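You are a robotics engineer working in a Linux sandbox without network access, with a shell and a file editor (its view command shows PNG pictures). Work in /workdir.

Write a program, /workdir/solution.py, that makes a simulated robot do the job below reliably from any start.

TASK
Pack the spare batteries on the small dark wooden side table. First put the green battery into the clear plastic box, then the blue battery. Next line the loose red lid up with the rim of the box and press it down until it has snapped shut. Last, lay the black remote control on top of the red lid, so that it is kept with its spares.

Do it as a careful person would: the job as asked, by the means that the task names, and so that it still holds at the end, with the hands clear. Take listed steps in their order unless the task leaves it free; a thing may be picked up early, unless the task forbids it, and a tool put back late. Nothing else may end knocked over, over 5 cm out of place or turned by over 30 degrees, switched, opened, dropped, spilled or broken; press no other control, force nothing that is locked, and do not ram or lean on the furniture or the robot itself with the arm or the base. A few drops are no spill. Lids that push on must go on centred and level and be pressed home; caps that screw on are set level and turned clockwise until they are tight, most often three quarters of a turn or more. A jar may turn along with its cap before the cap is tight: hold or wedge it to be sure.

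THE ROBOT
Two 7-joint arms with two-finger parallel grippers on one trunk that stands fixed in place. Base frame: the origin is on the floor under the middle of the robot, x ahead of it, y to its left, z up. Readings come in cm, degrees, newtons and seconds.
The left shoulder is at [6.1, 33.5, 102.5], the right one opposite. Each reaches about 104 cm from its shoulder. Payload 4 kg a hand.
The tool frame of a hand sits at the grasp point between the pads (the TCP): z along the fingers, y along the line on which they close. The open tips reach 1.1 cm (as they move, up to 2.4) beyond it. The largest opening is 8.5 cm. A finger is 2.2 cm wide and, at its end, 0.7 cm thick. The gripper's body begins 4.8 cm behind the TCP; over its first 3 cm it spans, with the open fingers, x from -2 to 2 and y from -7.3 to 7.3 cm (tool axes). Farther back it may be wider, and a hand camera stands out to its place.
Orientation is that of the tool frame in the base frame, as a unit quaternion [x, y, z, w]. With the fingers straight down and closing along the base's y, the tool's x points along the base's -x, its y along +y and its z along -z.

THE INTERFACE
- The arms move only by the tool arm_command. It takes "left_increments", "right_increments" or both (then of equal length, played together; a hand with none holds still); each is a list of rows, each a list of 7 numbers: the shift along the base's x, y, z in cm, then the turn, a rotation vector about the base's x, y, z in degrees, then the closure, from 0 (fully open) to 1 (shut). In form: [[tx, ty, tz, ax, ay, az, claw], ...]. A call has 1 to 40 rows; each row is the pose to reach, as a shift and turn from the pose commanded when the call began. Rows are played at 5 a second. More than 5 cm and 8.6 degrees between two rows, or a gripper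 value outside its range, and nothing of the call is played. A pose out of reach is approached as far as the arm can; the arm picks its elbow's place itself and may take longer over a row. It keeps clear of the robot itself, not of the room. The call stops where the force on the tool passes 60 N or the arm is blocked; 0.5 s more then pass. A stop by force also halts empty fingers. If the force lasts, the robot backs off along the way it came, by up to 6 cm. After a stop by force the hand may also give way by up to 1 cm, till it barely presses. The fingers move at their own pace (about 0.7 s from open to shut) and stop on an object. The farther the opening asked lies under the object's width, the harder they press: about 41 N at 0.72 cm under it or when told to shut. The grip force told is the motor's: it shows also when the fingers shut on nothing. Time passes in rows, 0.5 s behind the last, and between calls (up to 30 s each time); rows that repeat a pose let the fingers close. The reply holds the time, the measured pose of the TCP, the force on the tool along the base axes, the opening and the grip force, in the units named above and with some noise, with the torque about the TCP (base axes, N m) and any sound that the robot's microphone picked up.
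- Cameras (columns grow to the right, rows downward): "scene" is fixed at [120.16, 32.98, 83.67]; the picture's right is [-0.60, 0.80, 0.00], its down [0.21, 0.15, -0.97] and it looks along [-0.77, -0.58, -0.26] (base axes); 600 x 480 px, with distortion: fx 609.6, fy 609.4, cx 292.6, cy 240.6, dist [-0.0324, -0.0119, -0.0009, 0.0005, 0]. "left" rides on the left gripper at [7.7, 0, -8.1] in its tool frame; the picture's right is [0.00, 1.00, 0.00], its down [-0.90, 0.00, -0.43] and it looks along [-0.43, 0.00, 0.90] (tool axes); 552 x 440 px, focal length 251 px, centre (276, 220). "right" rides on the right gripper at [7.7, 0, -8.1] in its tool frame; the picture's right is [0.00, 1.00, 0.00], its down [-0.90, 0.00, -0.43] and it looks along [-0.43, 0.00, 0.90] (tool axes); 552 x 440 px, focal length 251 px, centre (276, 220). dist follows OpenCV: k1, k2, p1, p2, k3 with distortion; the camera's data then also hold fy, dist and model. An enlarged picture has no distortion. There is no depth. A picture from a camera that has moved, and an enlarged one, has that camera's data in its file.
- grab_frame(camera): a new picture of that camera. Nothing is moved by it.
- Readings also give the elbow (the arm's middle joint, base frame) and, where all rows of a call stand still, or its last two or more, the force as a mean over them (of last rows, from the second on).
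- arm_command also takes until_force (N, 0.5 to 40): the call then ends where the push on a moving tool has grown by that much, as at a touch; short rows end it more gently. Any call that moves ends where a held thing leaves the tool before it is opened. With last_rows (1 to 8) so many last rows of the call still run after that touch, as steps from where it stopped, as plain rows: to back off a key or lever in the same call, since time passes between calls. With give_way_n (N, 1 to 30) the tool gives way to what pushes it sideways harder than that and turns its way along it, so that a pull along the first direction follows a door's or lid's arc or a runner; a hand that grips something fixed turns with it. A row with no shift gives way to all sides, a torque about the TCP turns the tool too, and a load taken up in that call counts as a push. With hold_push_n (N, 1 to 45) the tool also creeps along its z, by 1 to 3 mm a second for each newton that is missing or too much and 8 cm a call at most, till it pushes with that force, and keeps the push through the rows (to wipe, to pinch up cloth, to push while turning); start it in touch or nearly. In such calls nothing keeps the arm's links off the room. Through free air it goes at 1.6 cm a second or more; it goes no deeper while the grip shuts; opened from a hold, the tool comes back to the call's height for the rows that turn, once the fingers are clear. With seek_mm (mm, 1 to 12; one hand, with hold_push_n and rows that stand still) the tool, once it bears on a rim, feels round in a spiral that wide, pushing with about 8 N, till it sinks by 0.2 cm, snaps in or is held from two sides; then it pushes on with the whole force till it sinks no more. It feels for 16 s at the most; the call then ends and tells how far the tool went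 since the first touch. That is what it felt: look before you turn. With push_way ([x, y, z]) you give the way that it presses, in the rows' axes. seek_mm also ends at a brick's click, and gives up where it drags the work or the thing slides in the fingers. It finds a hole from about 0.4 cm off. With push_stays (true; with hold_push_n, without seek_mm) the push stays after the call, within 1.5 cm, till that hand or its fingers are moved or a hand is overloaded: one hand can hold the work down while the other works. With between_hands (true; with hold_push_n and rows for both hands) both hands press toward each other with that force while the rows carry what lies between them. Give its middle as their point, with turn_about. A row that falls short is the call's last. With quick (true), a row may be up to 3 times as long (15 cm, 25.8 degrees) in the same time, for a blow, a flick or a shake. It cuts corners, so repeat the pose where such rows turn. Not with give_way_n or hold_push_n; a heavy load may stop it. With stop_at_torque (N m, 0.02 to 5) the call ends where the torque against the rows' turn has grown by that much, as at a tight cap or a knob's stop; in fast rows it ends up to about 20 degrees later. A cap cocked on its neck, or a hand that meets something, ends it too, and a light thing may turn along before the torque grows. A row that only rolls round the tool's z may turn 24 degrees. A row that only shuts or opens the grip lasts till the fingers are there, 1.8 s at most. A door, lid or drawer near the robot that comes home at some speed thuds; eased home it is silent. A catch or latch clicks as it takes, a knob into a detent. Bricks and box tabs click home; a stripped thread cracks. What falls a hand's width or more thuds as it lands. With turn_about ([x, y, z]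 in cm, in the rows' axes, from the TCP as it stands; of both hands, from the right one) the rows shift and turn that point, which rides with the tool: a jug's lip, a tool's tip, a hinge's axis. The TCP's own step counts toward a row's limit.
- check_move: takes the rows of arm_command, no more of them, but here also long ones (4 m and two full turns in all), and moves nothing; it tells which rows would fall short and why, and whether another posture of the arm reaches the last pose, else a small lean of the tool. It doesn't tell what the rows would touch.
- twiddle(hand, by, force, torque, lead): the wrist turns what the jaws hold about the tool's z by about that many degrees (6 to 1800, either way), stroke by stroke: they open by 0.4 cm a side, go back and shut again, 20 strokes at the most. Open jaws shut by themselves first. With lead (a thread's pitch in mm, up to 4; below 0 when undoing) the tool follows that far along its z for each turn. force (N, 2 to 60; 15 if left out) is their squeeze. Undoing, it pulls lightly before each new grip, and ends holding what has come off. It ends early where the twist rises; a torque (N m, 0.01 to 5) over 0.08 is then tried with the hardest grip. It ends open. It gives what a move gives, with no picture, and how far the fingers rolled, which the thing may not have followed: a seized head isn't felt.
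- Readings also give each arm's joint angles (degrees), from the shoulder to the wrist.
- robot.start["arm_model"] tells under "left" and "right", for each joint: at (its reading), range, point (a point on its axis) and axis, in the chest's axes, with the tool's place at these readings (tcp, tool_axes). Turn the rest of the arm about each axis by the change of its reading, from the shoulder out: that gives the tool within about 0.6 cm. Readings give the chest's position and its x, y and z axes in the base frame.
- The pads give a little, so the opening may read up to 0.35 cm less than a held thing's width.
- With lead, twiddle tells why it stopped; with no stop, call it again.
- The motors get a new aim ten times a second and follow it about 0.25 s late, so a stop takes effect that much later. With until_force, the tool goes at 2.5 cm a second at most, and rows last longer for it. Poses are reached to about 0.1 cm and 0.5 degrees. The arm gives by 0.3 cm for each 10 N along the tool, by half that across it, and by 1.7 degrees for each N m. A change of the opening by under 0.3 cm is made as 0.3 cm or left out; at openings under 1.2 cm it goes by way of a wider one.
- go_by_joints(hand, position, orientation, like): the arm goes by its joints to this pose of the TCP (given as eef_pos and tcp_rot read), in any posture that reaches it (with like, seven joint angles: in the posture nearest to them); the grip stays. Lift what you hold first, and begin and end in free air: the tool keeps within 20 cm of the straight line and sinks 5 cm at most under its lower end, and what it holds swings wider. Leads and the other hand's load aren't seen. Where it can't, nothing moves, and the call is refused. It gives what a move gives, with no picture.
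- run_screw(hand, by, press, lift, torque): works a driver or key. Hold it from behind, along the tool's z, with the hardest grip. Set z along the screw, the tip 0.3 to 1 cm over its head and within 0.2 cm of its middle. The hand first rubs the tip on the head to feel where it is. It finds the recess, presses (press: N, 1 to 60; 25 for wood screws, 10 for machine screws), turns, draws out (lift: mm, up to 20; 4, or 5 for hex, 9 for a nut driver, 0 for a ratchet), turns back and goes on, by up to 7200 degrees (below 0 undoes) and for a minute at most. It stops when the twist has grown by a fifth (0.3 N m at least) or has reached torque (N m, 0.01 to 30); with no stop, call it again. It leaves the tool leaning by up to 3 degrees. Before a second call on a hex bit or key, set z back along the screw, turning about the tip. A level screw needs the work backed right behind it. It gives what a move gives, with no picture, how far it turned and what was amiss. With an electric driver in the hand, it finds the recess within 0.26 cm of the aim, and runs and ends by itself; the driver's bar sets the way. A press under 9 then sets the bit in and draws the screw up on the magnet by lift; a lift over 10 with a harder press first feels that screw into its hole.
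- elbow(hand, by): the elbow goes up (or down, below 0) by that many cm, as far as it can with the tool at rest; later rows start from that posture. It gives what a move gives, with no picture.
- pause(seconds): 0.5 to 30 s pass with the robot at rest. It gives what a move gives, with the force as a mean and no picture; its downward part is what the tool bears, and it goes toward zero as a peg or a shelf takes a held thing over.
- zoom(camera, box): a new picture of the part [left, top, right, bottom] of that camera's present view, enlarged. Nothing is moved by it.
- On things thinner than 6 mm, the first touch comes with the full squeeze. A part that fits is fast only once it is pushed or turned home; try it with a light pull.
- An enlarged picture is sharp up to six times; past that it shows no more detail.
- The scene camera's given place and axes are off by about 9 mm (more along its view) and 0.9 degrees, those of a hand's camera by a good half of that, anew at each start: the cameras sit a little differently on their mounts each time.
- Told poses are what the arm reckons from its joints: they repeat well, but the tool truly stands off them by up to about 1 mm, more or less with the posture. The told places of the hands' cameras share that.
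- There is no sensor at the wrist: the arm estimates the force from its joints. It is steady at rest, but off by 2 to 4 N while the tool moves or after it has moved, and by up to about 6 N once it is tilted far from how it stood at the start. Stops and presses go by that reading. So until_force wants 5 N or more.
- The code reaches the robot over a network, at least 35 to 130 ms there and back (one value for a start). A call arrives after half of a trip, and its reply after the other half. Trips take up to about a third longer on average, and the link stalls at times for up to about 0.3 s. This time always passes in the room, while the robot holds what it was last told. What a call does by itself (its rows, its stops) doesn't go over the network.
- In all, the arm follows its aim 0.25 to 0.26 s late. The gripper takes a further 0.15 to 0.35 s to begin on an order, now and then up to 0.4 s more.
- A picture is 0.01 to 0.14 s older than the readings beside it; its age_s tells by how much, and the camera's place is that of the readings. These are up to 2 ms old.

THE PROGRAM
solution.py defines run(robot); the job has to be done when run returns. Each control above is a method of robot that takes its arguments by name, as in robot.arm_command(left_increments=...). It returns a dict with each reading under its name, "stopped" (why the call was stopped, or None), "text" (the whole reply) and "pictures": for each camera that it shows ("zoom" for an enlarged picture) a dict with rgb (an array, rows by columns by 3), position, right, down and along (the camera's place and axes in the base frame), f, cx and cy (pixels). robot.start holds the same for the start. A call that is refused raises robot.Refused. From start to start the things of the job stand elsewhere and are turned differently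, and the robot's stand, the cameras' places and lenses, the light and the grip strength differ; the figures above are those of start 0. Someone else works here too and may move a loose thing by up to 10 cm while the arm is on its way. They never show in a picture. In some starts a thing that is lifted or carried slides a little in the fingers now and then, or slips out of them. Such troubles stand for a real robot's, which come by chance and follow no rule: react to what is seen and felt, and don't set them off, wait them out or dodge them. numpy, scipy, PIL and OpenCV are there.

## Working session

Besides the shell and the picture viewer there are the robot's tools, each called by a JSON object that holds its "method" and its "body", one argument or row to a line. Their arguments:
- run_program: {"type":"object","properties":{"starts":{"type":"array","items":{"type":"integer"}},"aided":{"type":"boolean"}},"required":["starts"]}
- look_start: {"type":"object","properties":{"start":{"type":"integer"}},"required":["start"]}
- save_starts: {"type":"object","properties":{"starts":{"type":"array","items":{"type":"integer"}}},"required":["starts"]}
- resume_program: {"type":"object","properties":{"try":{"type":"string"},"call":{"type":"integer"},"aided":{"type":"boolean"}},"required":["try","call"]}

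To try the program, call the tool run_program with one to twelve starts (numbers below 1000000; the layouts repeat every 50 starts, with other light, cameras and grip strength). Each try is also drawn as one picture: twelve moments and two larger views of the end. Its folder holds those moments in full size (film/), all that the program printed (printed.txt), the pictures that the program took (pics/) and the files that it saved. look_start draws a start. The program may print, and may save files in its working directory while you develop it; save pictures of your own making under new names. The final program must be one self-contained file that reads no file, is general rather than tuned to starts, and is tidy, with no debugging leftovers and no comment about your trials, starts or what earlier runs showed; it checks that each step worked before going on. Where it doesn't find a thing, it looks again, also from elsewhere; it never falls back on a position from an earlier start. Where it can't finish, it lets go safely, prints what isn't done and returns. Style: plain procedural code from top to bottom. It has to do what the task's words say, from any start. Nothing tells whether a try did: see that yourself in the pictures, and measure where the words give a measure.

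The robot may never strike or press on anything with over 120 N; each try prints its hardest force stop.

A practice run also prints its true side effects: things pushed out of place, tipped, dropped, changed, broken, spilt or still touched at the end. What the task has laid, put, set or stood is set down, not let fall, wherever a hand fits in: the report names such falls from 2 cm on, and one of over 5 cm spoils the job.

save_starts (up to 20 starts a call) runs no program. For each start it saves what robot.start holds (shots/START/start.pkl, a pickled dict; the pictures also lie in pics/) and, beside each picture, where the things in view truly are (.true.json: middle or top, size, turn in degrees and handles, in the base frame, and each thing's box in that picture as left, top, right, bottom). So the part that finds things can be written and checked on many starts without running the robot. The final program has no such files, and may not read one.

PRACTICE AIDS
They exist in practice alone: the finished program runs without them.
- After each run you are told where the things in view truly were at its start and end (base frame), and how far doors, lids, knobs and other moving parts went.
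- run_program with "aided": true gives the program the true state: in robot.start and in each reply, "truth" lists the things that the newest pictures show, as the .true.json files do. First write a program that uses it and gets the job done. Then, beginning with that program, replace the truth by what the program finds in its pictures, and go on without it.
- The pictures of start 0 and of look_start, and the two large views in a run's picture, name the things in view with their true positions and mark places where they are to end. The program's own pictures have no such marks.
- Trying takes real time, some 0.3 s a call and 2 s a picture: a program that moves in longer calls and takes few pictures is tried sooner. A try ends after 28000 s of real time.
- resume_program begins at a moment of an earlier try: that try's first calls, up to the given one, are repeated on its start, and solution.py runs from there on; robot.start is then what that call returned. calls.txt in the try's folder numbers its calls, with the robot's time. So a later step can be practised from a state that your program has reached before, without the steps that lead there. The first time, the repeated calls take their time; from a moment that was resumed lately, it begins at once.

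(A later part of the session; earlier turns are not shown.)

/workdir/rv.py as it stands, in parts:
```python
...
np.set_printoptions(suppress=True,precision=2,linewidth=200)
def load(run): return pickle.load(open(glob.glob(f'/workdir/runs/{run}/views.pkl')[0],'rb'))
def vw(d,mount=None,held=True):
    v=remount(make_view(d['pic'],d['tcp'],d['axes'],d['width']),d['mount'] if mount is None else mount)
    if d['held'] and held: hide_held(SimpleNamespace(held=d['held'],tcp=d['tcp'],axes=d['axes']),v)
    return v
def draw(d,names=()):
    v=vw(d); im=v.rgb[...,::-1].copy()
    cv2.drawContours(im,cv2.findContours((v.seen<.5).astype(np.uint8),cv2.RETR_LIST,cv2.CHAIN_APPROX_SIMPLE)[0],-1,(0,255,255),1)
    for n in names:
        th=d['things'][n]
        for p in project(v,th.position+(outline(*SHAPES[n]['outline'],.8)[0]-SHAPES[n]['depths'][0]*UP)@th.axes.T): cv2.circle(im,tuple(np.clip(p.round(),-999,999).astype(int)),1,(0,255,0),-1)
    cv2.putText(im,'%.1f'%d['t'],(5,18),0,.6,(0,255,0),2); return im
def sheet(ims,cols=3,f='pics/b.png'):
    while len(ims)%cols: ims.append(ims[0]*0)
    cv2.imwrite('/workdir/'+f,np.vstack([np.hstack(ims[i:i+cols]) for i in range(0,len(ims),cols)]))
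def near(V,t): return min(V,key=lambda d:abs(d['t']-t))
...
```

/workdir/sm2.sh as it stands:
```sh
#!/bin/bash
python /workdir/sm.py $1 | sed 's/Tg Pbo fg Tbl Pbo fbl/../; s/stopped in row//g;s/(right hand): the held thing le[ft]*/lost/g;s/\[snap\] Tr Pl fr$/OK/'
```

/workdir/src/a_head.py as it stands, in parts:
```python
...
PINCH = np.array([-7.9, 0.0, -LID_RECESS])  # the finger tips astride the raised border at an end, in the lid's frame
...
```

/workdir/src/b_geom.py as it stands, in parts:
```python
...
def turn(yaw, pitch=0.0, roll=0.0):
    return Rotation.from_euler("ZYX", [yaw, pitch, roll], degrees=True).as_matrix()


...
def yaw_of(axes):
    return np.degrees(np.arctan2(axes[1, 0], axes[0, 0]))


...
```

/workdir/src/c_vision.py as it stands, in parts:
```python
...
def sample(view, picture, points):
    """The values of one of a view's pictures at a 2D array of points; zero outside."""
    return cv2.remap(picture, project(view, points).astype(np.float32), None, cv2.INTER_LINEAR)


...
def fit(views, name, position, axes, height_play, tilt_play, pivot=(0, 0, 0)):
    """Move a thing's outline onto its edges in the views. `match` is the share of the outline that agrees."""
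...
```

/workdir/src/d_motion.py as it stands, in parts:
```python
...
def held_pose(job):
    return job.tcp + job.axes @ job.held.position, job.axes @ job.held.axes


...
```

```bash
cd /workdir && ./sm2.sh 031; awk '/> shut_box/{f=1} /> lay_remote/{f=0} f' runs/031_start105/log.txt | grep -v "^ *[0-9.]* *\. .*w 8\." | cut -c1-190 | sed -n '22,100p'
```

```text
55 231.3 .. fl pinch BACK fl pinch {143.5  5 lost} fl pinch seat fl press [snap stops so far: 1] {192.0 heard: snap stops so far: 1  15 (ri} Tr Pl fr
60 215.3 .. fl pinch BACK fl pinch seat fl press OK
67 216.3 Tg Pbo fg ? ? Tbl Pbo fbl fl pinch BACK fl pinch seat fl press OK
72 202.4 .. fl pinch BACK fl pinch seat fl press OK
73 174.8 .. fl ? pinch seat fl press [snap stops so far: 1] {139.5 heard: snap stops so far: 1  15 (ri} Tr Pl fr
76 188.7 Tg Pbo fg ? ? Tbl Pbo fbl fl pinch seat fl press OK
77 177.7 .. fl pinch seat fl press OK
78 174.6 .. fl pinch seat fl press OK
79 181.9 .. fl pinch seat fl press [snap stops so far: 1] {147.3 heard: snap stops so far: 1  15 (ri} Tr Pl fr
105 317.9 .. fl pinch BACK fl pinch seat fl NUDGE fl pinch seat fl pinch seat BACK fbo fl pinch seat fl press [snap stops so far: 1] {279.9 heard: snap stops so far: 1  15 (ri} Tr Pl fr
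110 205.4 .. fl pinch BACK fl pinch seat fl press OK
117 210.5 Tg Pbo fg ? ? Tbl Pbo fbl fl pinch BACK fl pinch seat fl press OK
 123.8  > find lid
 127.7   < locate lid [ 64.62 -16.19 49.6 ] yaw 90.4 tilt 0.9 m 0.97 ERR [-0.08 -0.09 -0.05] 0.4 (tilt 0) (0.2s)
 127.7   < locate box [ 81.97 -21.94 53.17] yaw 75.2 tilt 0.0 m 0.99 ERR [-0.03 -0.04 0.07] 0.2 (tilt 0) (0.2s)
 127.7  > pinch_lid
 127.7   < plan_pinch cost 1.81 [ 65.44 -24.09 51.73] [-180. 8. 0.] open 2.6 (0.1s)
 130.5   . 8 [ 65.44 -24.12 56.7 ] [-179.5 8. 0. ] F [ 0 -1 1] w 2.58 j [ -1 77 7 22 -14]
 130.5   < locate lid [ 64.54 -16.2 49.62] yaw 90.4 tilt 0.7 m 1.00 ERR [-0.16 -0.1 -0.03] 0.4 (tilt 0) (0.2s)
 131.6   . 1 [ 65.39 -24.06 56.74] [-179.5 8. 0. ] F [ 1 -2 0] w 2.58 j [ -1 77 7 22 -14]
 134.0   . 9 [ 65.36 -24.11 52.49] [-179.5 8. 0. ] F [-2 -1 3] w 2.58 j [ -1 74 6 20 -14]
 136.4   . 7 [ 65.38 -24.1 51.79] [-179.5 8. 0. ] F [-1 -1 3] w 2.58 j [ -1 73 6 20 -14] TOUCH
 137.2   . 1 [ 65.41 -24.09 51.77] [-179.4 8. 0. ] F [-2 -2 5] w 2.58 j [ -1 73 6 20 -14]
 138.4   . 1 [ 65.4 -24.09 51.84] [-179.5 8. -0.1] F [-2 -1 6] w 1.22 j [ -1 74 6 19 -14]
 140.2   . 6 [ 65.27 -24.14 59.08] [-179.5 8. 0. ] F [ 1 -1 0] w 1.22 j [ -1 79 6 23 -14]
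 140.2  > seat_lid
 143.6   . 14 [ 77.65 -28.99 59.61] [165. 15.2 -0. ] F [-1 -1 -1] w 1.22 j [ 5 55 1 33 -23]
 144.9   . 2 [ 79.43 -29.5 59.93] [164.6 13.3 -4.6] F [-2 -2 1] w 1.22 j [ 0 48 0 37 -17]
 145.9   . 2 [ 79.3 -29.58 58.62] [164.2 13.9 -4.5] F [ 0 -1 1] w 1.22 j [ 0 49 0 35 -18]
 146.7   . 1 [ 79.44 -29.64 58.66] [164.7 13.3 -4.5] F [-1 -1 0] w 1.22 j [ 0 48 0 37 -17]
 148.5   . 6 [ 79.42 -29.58 57.36] [164.9 13.8 -4.4] F [ 0 -1 1] w 1.22 j [ 0 47 0 35 -17]
 150.2   . 5 [ 80.31 -29.74 57.49] [164.3 13.9 -4.3] F [-1 0 0] w 1.22 j [ 0 44 0 38 -18]
 152.5   . 8 [ 80.75 -30.03 56.9 ] [164.5 8.4 -4.4] F [ 0 -2 1] w 1.22 j [ -1 28 -1 52 -16] TOUCH
 153.7   . 1 [ 80.75 -29.92 56.83] [164.5 8.4 -4.4] F [ 0 -1 1] w 1.79 j [ -1 28 -1 52 -16]
 154.8   . 2 [ 80.74 -29.98 59.47] [164.5 8.4 -4.4] F [0 0 0] w 1.79 j [ -1 31 -1 52 -16]
 154.8  > find lid
 158.3   < locate lid [ 82.41 -22.01 54.37] yaw 75.4 tilt 9.6 m 1.00 ERR [ 0.11 -0.01 -0.08] 0.4 (tilt 9) (0.2s)
 158.3  > nudge_lid
 162.5   . 15 [ 87.42 -24.15 59.22] [-104.6 19.9 19.7] F [-2 0 0] w 0.0 j [-27 32 17 35 71]
 164.9   . 9 [ 87.51 -24.16 55.3 ] [-104.5 19.9 20.2] F [-1 -3 4] w 0.0 j [-27 26 16 34 73]
 167.5   . 10 [ 86.03 -23.76 55.09] [-105. 19.9 20.2] F [ 0 -1 2] w 0.0 j [-25 34 17 29 70]
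 169.0   . 1 [ 87.47 -24.2 55.84] [-104.6 19.9 19.6] F [-2 -1 1] w 0.0 j [-27 26 16 36 73]
 171.0   . 3 [ 87.43 -24.01 59.26] [-104.6 19.9 19.6] F [-1 -1 2] w 0.0 j [-26 32 16 35 71]
 171.0  > find lid
 176.2   < locate lid [ 82.09 -21.89 54.22] yaw 73.5 tilt 11.0 m 0.99 ERR [ 0.09 -0.09 -0.13] 0.5 (tilt 12) (0.2s)
 176.2  > pinch_lid
 176.2   < plan_pinch cost 12.94 [ 80.44 -29.64 56.38] [163. 9. 0.] open 2.6 (0.0s)
 178.9   . 9 [ 81.31 -29.9 61.2 ] [163.3 8.9 -0.2] F [-1 -1 1] w 2.58 j [ 2 26 1 58 -21]
 178.9   < locate lid [ 82.05 -21.84 54.24] yaw 73.6 tilt 10.9 m 1.00 ERR [ 0.05 -0.04 -0.11] 0.6 (tilt 12) (0.1s)
 180.0   . 1 [ 81.31 -29.92 61.4 ] [163.3 8.9 -0.2] F [ 0 -1 0] w 2.58 j [ 2 26 1 58 -21]
 182.4   . 9 [ 80.48 -29.59 57.07] [163.7 8.9 0.1] F [-2 -1 1] w 2.58 j [ 2 26 1 55 -21]
 184.4   . 7 [ 80.54 -29.57 56.38] [163.7 9. -0. ] F [-2 -2 5] w 2.58 j [ 2 25 1 55 -21]
 185.2   . 1 [ 80.62 -29.55 56.34] [163.8 9. -0.1] F [-2 -1 7] w 2.58 j [ 2 25 1 55 -21]
 186.6   . 1 [ 80.8 -29.55 56.42] [163.8 9.3 0.2] F [ 0 -1 7] w 1.22 j [ 2 24 1 55 -22]
 187.8   . 2 [ 80.45 -29.57 58.8 ] [163.8 8.9 0.4] F [ 0 -2 0] w 1.22 j [ 2 28 1 55 -22]
 187.8  > seat_lid
 190.2   . 9 [ 77.96 -29.17 59.6 ] [165.6 13.3 -0.2] F [ 0 -2 0] w 1.22 j [ 3 51 3 37 -22]
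 191.9   . 4 [ 81.28 -29.85 59.82] [164.2 14.4 0.3] F [-1 0 1] w 1.22 j [ 4 40 2 44 -23]
 192.9   . 2 [ 81.36 -29.9 58.67] [164.7 14.5 0.3] F [ 0 -1 1] w 1.22 j [ 4 38 2 43 -22]
 194.8   . 6 [ 81.26 -29.86 57.33] [164.4 14.8 0.5] F [0 0 1] w 1.22 j [ 4 38 2 42 -23]
 196.4   . 5 [ 80.44 -29.68 57.34] [164.4 14.7 0.4] F [ 0 -2 0] w 1.22 j [ 4 42 2 40 -24]
 198.6   . 7 [ 79.83 -29.55 56.97] [164.6 20.2 0.1] F [ 0 -1 4] w 1.22 j [ 7 53 3 26 -26]
 199.8   . 1 [ 79.84 -29.53 56.9 ] [164.6 20. -0. ] F [ 0 -1 4] w 1.79 j [ 7 53 3 27 -26]
 201.1   . 2 [ 79.73 -29.5 59.18] [164.6 19.8 0.1] F [-1 -1 0] w 1.79 j [ 6 55 3 28 -26]
 201.1  > find lid
 204.8   < locate lid [ 81.78 -21.73 54.47] yaw 74.3 tilt 13.2 m 1.00 ERR [ 0.08 -0.03 -0.08] 0.3 (tilt 13) (0.2s)
 204.8  > pinch_lid
 204.8   < plan_pinch cost 13.82 [ 80.16 -29.48 56.65] [164. 11. 0.] open 2.6 (0.0s)
 207.2   . 7 [ 81.25 -29.77 61.47] [164.3 11. -0.1] F [-1 0 1] w 2.55 j [ 4 33 -1 52 -20]
 207.2   < locate lid [ 81.76 -21.68 54.46] yaw 74.7 tilt 11.3 m 1.00 ERR [ 0.06 0.02 -0.09] 0.7 (tilt 13) (0.2s)
 208.2   . 1 [ 81.29 -29.74 61.64] [164.8 11. -0.1] F [0 0 0] w 2.55 j [ 4 33 0 52 -20]
 210.7   . 9 [ 80.13 -29.39 57.19] [164.8 11. -0.1] F [ 1 -1 1] w 2.55 j [ 4 35 -1 47 -20]
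 212.8   . 7 [ 80.18 -29.39 56.65] [164.8 10.9 -0.1] F [0 0 0] w 2.55 j [ 4 34 -1 48 -20] TOUCH
 213.8   . 1 [ 80.16 -29.45 56.5 ] [164.8 11. -0.1] F [-1 -1 0] w 2.55 j [ 4 34 -1 47 -20]
 215.0   . 1 [ 80.18 -29.41 56.5 ] [164.8 11. 0.1] F [0 0 1] w 1.22 j [ 4 34 0 48 -21]
 216.0   . 2 [ 80.07 -29.42 59.39] [164.8 11. 0.3] F [ 0 -1 -1] w 1.22 j [ 4 37 0 48 -20]
 216.0  > seat_lid
 217.4   . 4 [ 77.89 -29.05 59.7 ] [165. 16.9 -0.3] F [ 0 -1 0] w 1.22 j [ 6 57 0 29 -23]
 217.4   > put_lid_back
 220.9    . 13 [ 70.33 -23.01 59.41] [-149.8 23.5 -0.2] F [-1 -1 1] w 1.22 j [-16 82 21 6 13]
 221.7    . 1 [ 70.25 -22.99 59.37] [-149.8 23.5 -0.2] F [-1 -1 1] w 1.22 j [-16 82 21 6 12]
 224.9    . 13 [ 70.3 -22.91 52.91] [-150.3 23.4 -0.3] F [-2 -1 1] w 1.22 j [-14 77 21 3 13]
 226.9    . 7 [ 70.39 -22.9 51.96] [-150.3 23.4 -0.3] F [-2 -2 2] w 1.22 j [-14 76 22 3 13]
 228.2    . 1 [ 70.36 -22.99 51.96] [-150.3 23.4 -0.3] F [-2 -1 2] w 2.58 j [-14 76 22 3 13]
 229.8    . 5 [ 70.35 -22.96 59.33] [-150.3 23.4 -0.3] F [-1 -1 0] w 2.58 j [-15 82 21 6 12]
 229.8   > find box
 233.7    < locate box [ 79.94 -21.23 53.06] yaw 72.3 tilt 0.0 m 1.00 ERR [-0.06 -0.13 -0.04] 0.3 (tilt 0) (0.1s)
 233.7  > find lid
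 237.6   < locate lid [ 66.53 -16.14 49.69] yaw 119.5 tilt 0.6 m 0.99 ERR [-0.07 -0.14 0.04] 0.5 (tilt 0) (0.2s)
 237.6   < locate box [ 79.94 -21.21 53.08] yaw 72.5 tilt 0.0 m 0.99 ERR [-0.06 -0.11 -0.02] 0.5 (tilt 0) (0.1s)
 237.6  > pinch_lid
```

```bash
cd /workdir && python - <<'E'
from rv import *
V=load('031_start105')
for t in (143.6,158.3,176.2,190.2,204.8,217.4):
    d=near(V,t); print(d['t'],{k:d['truth'][k] for k in('lid','box')},'believed box',d['things']['box'].position,round(yaw_of(d['things']['box'].axes),1))
    if d['held']:
        job=SimpleNamespace(held=d['held'],tcp=d['tcp'],axes=d['axes'],width=d['width']); p,a=held_pose(job)
        v=vw(d,held=False)
        for sag in (0,3.5,7,-3.5):
            g=a@turn(0,sag); f=fit([v],'lid',p+(a-g)@PINCH,g,.15,3.,PINCH); print('   ',sag,f.position,Rotation.from_matrix(f.axes).as_euler('ZYX',degrees=True),round(f.match,2))
        b=d['things']['box']; s=fit([vw(d)],'box',b.position,b.axes,.05,.05); print('    box',s.position,yaw_of(s.axes),s.match)
E
python rv.py 031_start105:143.6,158.3,204.8:box
```

```text
143.6 {'lid': (array([ 79.6 , -21.4 ,  56.75]), -106.0, 8), 'box': (array([ 82. , -21.9,  53.1]), 75.0, 0)} believed box [ 81.97 -21.94  53.17] 75.2
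    0 [ 79.33 -21.4   57.32] [74.83  0.55 -7.29] 0.78
    3.5 [ 79.33 -21.34  56.76] [74.71  4.3  -8.54] 1.0
    7 [ 79.34 -21.33  56.76] [74.7   4.49 -8.23] 1.0
    -3.5 [ 79.3  -21.48  57.81] [74.94 -2.99 -7.45] 0.81
    box [ 81.91 -21.95  53.17] 75.31207597136891 1.0
158.3 {'lid': (array([ 82.3 , -22.  ,  54.45]), -105.0, 9), 'box': (array([ 82. , -21.9,  53.1]), 75.0, 0)} believed box [ 81.91 -21.95  53.17] 75.3
176.2 {'lid': (array([ 82.  , -21.8 ,  54.35]), -107.0, 12), 'box': (array([ 80.3, -21.3,  53.1]), 72.0, 0)} believed box [ 81.91 -21.95  53.17] 75.3
190.2 {'lid': (array([ 79.3 , -21.3 ,  57.55]), -104.0, 9), 'box': (array([ 80. , -21.3,  53.1]), 73.0, 0)} believed box [ 81.91 -21.95  53.17] 75.3
    0 [ 79.28 -21.4   57.47] [76.57 -0.5   8.29] 1.0
    3.5 [ 79.29 -21.4   57.48] [76.58 -0.28  8.55] 1.0
    7 [ 79.28 -21.35  57.37] [76.67  0.77  7.11] 0.86
    -3.5 [ 79.28 -21.4   57.47] [76.56 -0.72  8.03] 1.0
    box [ 83.06 -21.41  53.17] 88.90913237759352 0.8524590163934426
204.8 {'lid': (array([ 81.7 , -21.7 ,  54.55]), -106.0, 13), 'box': (array([ 80. , -21.2,  53.1]), 72.0, 0)} believed box [ 81.91 -21.95  53.17] 75.3
217.4 {'lid': (array([ 79.7 , -21.4 ,  57.55]), -105.0, 6), 'box': (array([ 80. , -21.1,  53.1]), 72.0, 0)} believed box [ 81.91 -21.95  53.17] 75.3
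    0 [ 79.74 -21.42  57.45] [75.    0.02  6.59] 1.0
    3.5 [ 79.74 -21.41  57.46] [74.99  0.22  6.81] 1.0
    7 [ 79.74 -21.41  57.46] [74.98  0.42  7.02] 1.0
    -3.5 [ 79.73 -21.42  57.45] [75.   -0.17  6.39] 1.0
    box [ 83.4  -20.29  53.17] 82.40870786860414 0.3389830508474576
```

View /workdir/pics/b.png

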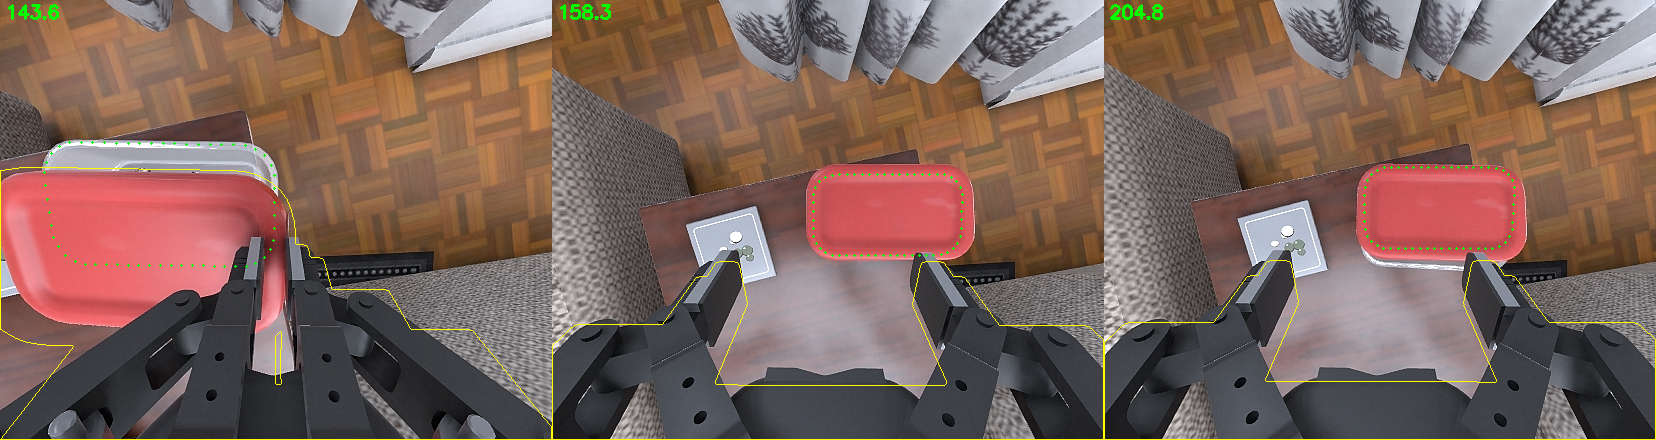

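```bash
cd /workdir && for f in $(grep -l "> nudge_lid" runs/0[23]*/log.txt); do echo "== $f"; grep "locate lid\|> nudge_lid\|> press_lid\|> pinch_lid" $f | grep -B1 -A2 "> nudge_lid" | cut -c1-130; done; for r in 024 025 028 030 031; do ./sm2.sh $r; done | grep -o "seat fl [?] [a-zA-Z]*\|seat fl [a-zA-Z]*" | sort | uniq -c
```

```text
== runs/020_start4/log.txt
 122.5   < locate lid [ 70.81 -15.6   53.98] yaw 80.2 tilt 3.0 m 1.00 ERR [0.01 0.1  0.03] 1.2 (tilt 0) (0.1s)
 122.5  > nudge_lid
 137.7   < locate lid [ 69.39 -15.49  54.06] yaw 80.7 tilt 2.3 m 1.00 ERR [-0.11  0.11  0.11] 0.7 (tilt 0) (0.1s)
 140.3  < locate lid [ 69.53 -15.55  54.03] yaw 80.6 tilt 0.8 m 1.00 ERR [0.03 0.05 0.08] 0.6 (tilt 0) (0.1s)
== runs/021_start7/log.txt
 133.8   < locate lid [ 69.54 -19.58 54.49] yaw 88.7 tilt 4.2 m 1.00 ERR [-0.06 0.02 0.14] -0.3 (tilt 4) (0.1s)
 133.8  > nudge_lid
 147.7   < locate lid [ 69.65 -18.64 54.09] yaw 88.8 tilt 0.7 m 1.00 ERR [0.05 0.06 0.14] -0.2 (tilt 0) (0.2s)
 149.8  < locate lid [ 69.65 -18.65 54.09] yaw 88.6 tilt 0.2 m 1.00 ERR [0.05 0.05 0.14] -0.4 (tilt 0) (0.1s)
== runs/026_start26/log.txt
 225.8   < locate lid [ 65.15 -11.16 54.5 ] yaw 171.8 tilt 4.3 m 1.00 ERR [0.05 0.14 0.15] -0.2 (tilt 4) (0.2s)
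 225.8  > nudge_lid
 240.1   < locate lid [ 64.01 -11.06 54.09] yaw 171.8 tilt 0.5 m 1.00 ERR [0.01 0.14 0.14] -0.2 (tilt 0) (0.2s)
 242.4  < locate lid [ 64.1 -11.09 54.09] yaw 171.8 tilt 0.4 m 1.00 ERR [0.1 0.11 0.14] -0.2 (tilt 0) (0.1s)
== runs/027_start26/log.txt
 157.8   < locate lid [ 65.01 -10.76 54.5 ] yaw 168.8 tilt 4.1 m 1.00 ERR [0.11 0.04 0.15] -0.2 (tilt 4) (0.2s)
 157.8  > nudge_lid
 172.3   < locate lid [ 63.9 -10.55 54.06] yaw 169.1 tilt 0.3 m 1.00 ERR [0. 0.05 0.11] 0.1 (tilt 0) (0.2s)
 172.3  > press_lid
== runs/027_start28/log.txt
 187.3   < locate lid [ 69.28 -21.23 54.15] yaw 114.4 tilt 4.6 m 0.94 ERR [ 0.08 -0.13 0.2 ] 1.4 (tilt 0) (0.3s)
 187.3  > nudge_lid
 200.7   < locate lid [ 68.12 -21.93 54.02] yaw 114.0 tilt 1.2 m 0.99 ERR [ 0.12 -0.23 0.07] 1.0 (tilt 0) (0.2s)
 200.7  > press_lid
== runs/028_start58/log.txt
 233.6   < locate lid [ 70.07 -25.68 54.42] yaw 73.7 tilt 8.8 m 1.00 ERR [-0.03 0.02 -0.03] -0.3 (tilt 9) (0.2s)
 233.6  > nudge_lid
 249.5   < locate lid [ 68.79 -25.35 53.9 ] yaw 74.0 tilt 0.3 m 0.98 ERR [-0.11 0.05 -0.05] 0.0 (tilt 0) (0.2s)
 249.5  > press_lid
== runs/031_start105/log.txt
 158.3   < locate lid [ 82.41 -22.01 54.37] yaw 75.4 tilt 9.6 m 1.00 ERR [ 0.11 -0.01 -0.08] 0.4 (tilt 9) (0.2s)
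 158.3  > nudge_lid
 176.2   < locate lid [ 82.09 -21.89 54.22] yaw 73.5 tilt 11.0 m 0.99 ERR [ 0.09 -0.09 -0.13] 0.5 (tilt 12) (0.2s)
 176.2  > pinch_lid
      2 seat fl NUDGE
      2 seat fl pinch
     34 seat fl press
     14 seat fl snap
```

```bash
cd /workdir && cat > q.py <<'E'
from rv import *
n=0
for f in sorted(glob.glob('runs/0[23]*/views.pkl')):
    try: V=pickle.load(open(f,'rb'))
    except Exception: continue
    if not V or 'truth' not in V[0]: continue
    n+=1; L=open(f.replace('views.pkl','log.txt')).read()
    def first(p):
        l=[x for x in L.split('\n') if p in x]; return float(l[0].split()[0]) if l else 1e9
    for name,t in (('remote',first('> take remote')+7),('lid',first('> pinch_lid')+5),('box',first('> seat_lid')+6)):
        P=[(d['t'],d['truth'][name][0]) for d in V if name in d['truth'] and d['t']<t]
        for a,b in zip(P,P[1:]):
            if np.linalg.norm(a[1]-b[1])>1: print(f,name,a,b)
    B=[(d['t'],np.array([b[0] for b in d['truth']['bats']])) for d in V if d['t']<first('> take green')+6 and len(d['truth']['bats'])==2]
    for a,b in zip(B,B[1:]):
        if max(np.linalg.norm(b[1]-x,axis=1).min() for x in a[1])>1: print(f,'bat',a,b)
print(n)
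E
python q.py; grep -c "plan_grip" runs/0[23]*/log.txt | awk -F: '$2>3' | tr '\n' ' '
```

```text
runs/020_start18/views.pkl box (117.2, array([ 81. , -21. ,  53.1])) (129.2, array([ 78.6, -20.6,  53.1]))
runs/021_start18/views.pkl box (94.6, array([ 81.9, -20.7,  53.1])) (104.4, array([ 78.9, -21.7,  53.1]))
runs/021_start5/views.pkl box (94.0, array([ 82. , -21.9,  53.1])) (104.2, array([ 78.4, -20.9,  53.1]))
runs/025_start21/views.pkl box (79.6, array([ 74.4, -18.8,  53.1])) (91.0, array([ 74.8, -20. ,  53.1]))
81
runs/024_start9/log.txt:4 runs/027_start17/log.txt:4 runs/028_start53/log.txt:4 runs/030_start66/log.txt:4 runs/030_start73/log.txt:4 runs/030_start75/log.txt:5 
```

```bash
cd /workdir && grep -A8 "> find green" runs/031_start67/log.txt | cut -c1-170;  grep -A8 "> find green" runs/031_start76/log.txt | cut -c1-170; grep -B1 -A3 "plan_grip" runs/030_start75/log.txt | grep -v "\. [0-9]" | cut -c1-170; cat dev_drop.py
```

```text
  57.0  > find green
  59.2   . 8 [ 80.22 -27.38 62.75] [-126.2 20.1 -0.1] F [1 0 1] w 8.48 j [-31 40 18 48 54]
  61.1   . 6 [ 69.85 -19.63 62.76] [-126. 20. 0.] F [ 0 -1 1] w 8.48 j [-25 74 18 24 40]
  61.1   < locate green [ 76.36 -20.96 48.91] yaw 0.7 tilt 0.0 m 0.75 ERR [0.06 0.04 0.11] -0.3 (tilt 45) (0.1s)
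  61.1   < locate green [ 76.36 -20.95 49. ] yaw 0.7 tilt 0.0 m 0.75 ERR [0.06 0.05 0.2 ] -0.3 (tilt 45) (0.1s)
  61.1   < locate None (0.1s)
  61.1   < locate None (0.2s)
  61.1   < locate box [ 74.86 -22.91 53.08] yaw 3.7 tilt 0.0 m 1.00 ERR [ 0.06 -0.01 -0.02] 0.7 (tilt 0) (0.1s)
  61.1 > pack_battery blue
  59.3  > find green
  61.2   . 6 [ 72.1 -16.04 62.84] [-100.9 19.9 0.1] F [ 2 -1 2] w 8.51 j [-33 54 19 45 67]
  63.2   . 6 [ 59.14 -13.68 62.74] [-100.9 20. -0.1] F [1 1 2] w 8.51 j [-28 88 20 21 58]
  63.2   < locate green [ 65.97 -13.56 49.13] yaw -8.9 tilt 0.0 m 0.71 ERR [-0.03 0.04 0.33] 0.1 (tilt 45) (0.1s)
  63.2   < locate green [ 65.96 -13.55 49.23] yaw -9.0 tilt 0.0 m 0.75 ERR [-0.04 0.05 0.43] -0.0 (tilt 45) (0.1s)
  63.2   < locate None (0.1s)
  63.2   < locate None (0.1s)
  63.2   < locate box [ 64.74 -11.33 53.16] yaw 168.7 tilt 0.0 m 0.99 ERR [ 0.04 -0.03 0.06] -0.3 (tilt 0) (0.1s)
  63.2 > pack_battery blue
  24.1  > take green
  29.0   < locate green [68.24 4.01 48.72] yaw 89.5 tilt 0.0 m 1.00 ERR [0.04 0.01 0.32] -0.5 (tilt 0) (0.1s)
--
  64.9  > take blue
  67.7   < locate blue [ 60.52 -10.79 48.97] yaw 93.4 tilt 0.0 m 0.81 ERR [0.22 1.21 0.57] 6.4 (tilt 0) (0.1s)
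  69.1   < locate blue [ 60.52 -12.01 48.97] yaw 98.6 tilt 0.0 m 0.81 ERR [ 0.22 -0.01 0.57] 11.6 (tilt 0) (0.1s)
  70.5   < locate blue [ 60.51 -12.04 48.96] yaw 97.0 tilt 0.0 m 0.81 ERR [ 0.21 -0.04 0.56] 10.0 (tilt 0) (0.1s)
--
 159.7  > take remote
 162.9   < locate remote [56.69 2.98 48.79] yaw -0.1 tilt 0.0 m 1.00 ERR [-0.01 -0.02 -0.01] -0.1 (tilt 0) (0.2s)

# ---- recovery test: let the lid go once, somewhere on its way
_call0 = _Robot.__getattr__
_D.dropped = False; _D.in_seat = False; _D.calls = 0
def _getattr(s, n):
    f = _call0(s, n)
    def call(**k):
        if n == 'arm_command' and _D.in_seat and not _D.dropped:
            rng = np.random.default_rng(int(abs(s.start['right_eef_pos'][0] * 1000 + s.start['right_eef_pos'][1] * 77)) + SEED)
            which, u = rng.choice(WHICH), rng.uniform(*SPAN)
            if _D.calls == which:
                rows = [list(r) for r in k['right_increments']]
                i = int(max(0, (len(rows) - 2) * u - 2)) if which == 0 else 0
                rows = (rows + [list(rows[-1]) for _ in range(6)])[:max(i + 6, 1)]
                for r in rows[i:i + 2]: r[6] = 0.72
                k['right_increments'] = rows; _D.dropped = True
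                _log('DROP', which, round(u, 2))
            _D.calls += 1
        return f(**k)
    return call
_Robot.__getattr__ = _getattr
_seat = seat_lid
def seat_lid(*a):
    _D.in_seat = True
    try: return _seat(*a)
    finally: _D.in_seat = False
```

```bash
cd /workdir && grep "locate\|calib" runs/030_start75/log.txt | head -12 | cut -c1-140; python - <<'E'
from rv import *
V=load('030_start75'); d=near(V,70.5); v=vw(d)
T=np.array([60.3,-12,47.7]); steps=np.arange(-4,4,.02); pts=T+np.stack(np.meshgrid(steps,steps,[0.]),-1)[:,:,0]
a=sample(v,v.rgb,pts)[...,::-1]; b=cv2.cvtColor((sample(v,v.channel['blue'],pts)*255).astype(np.uint8),cv2.COLOR_GRAY2BGR)
sheet([cv2.resize(draw(d,['blue']),(400,400)),a,b])
print(d['tcp'],Rotation.from_matrix(d['axes']*[-1,1,-1]).as_euler('ZYX',degrees=True))
E
```

```text
  24.1 < calibrate [ 0.62 -0.43 0.43 0.16 -0.17 -0.33] (0.8s)
  24.1 < locate lid [ 53.15 -15.07 49.72] yaw 90.0 tilt 0.2 m 1.00 ERR [-0.05 -0.07 0.07] 0.0 (tilt 0) (0.3s)
  24.1 < locate green [68.25 4.11 48.72] yaw 89.7 tilt 0.0 m 0.95 ERR [0.05 0.11 0.32] -0.3 (tilt 0) (0.1s)
  24.1 < locate blue [ 60.43 -12. 49. ] yaw 87.3 tilt 0.0 m 0.76 ERR [ 0.13 -0. 0.6 ] 0.3 (tilt 0) (0.1s)
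  24.1 < locate remote [56.71 2.99 48.85] yaw -0.2 tilt 0.0 m 0.98 ERR [ 0.01 -0.01 0.05] -0.2 (tilt 0) (0.2s)
  24.1 < locate box [ 71.77 -10.69 53.19] yaw 156.0 tilt 0.0 m 0.99 ERR [ 0.07 -0.09 0.09] -0.0 (tilt 0) (0.2s)
  29.0   < locate green [68.24 4.01 48.72] yaw 89.5 tilt 0.0 m 1.00 ERR [0.04 0.01 0.32] -0.5 (tilt 0) (0.1s)
  47.6   < locate box [ 71.7 -10.63 53.22] yaw 155.5 tilt 0.0 m 0.98 ERR [-0. -0.03 0.12] -0.5 (tilt 0) (0.1s)
  64.9   < locate green [73.94 -9.53 48.88] yaw 153.9 tilt 0.0 m 0.78 ERR [ 0.04 -0.03 0.08] -0.1 (tilt 45) (0.0s)
  64.9   < locate box [ 71.74 -10.63 53.21] yaw 156.0 tilt 0.0 m 1.00 ERR [ 0.04 -0.03 0.11] 0.0 (tilt 0) (0.1s)
  67.7   < locate blue [ 60.52 -10.79 48.97] yaw 93.4 tilt 0.0 m 0.81 ERR [0.22 1.21 0.57] 6.4 (tilt 0) (0.1s)
  69.1   < locate blue [ 60.52 -12.01 48.97] yaw 98.6 tilt 0.0 m 0.81 ERR [ 0.22 -0.01 0.57] 11.6 (tilt 0) (0.1s)
[ 60.51 -12.01  55.26] [-171.51   -0.03    0.34]
```

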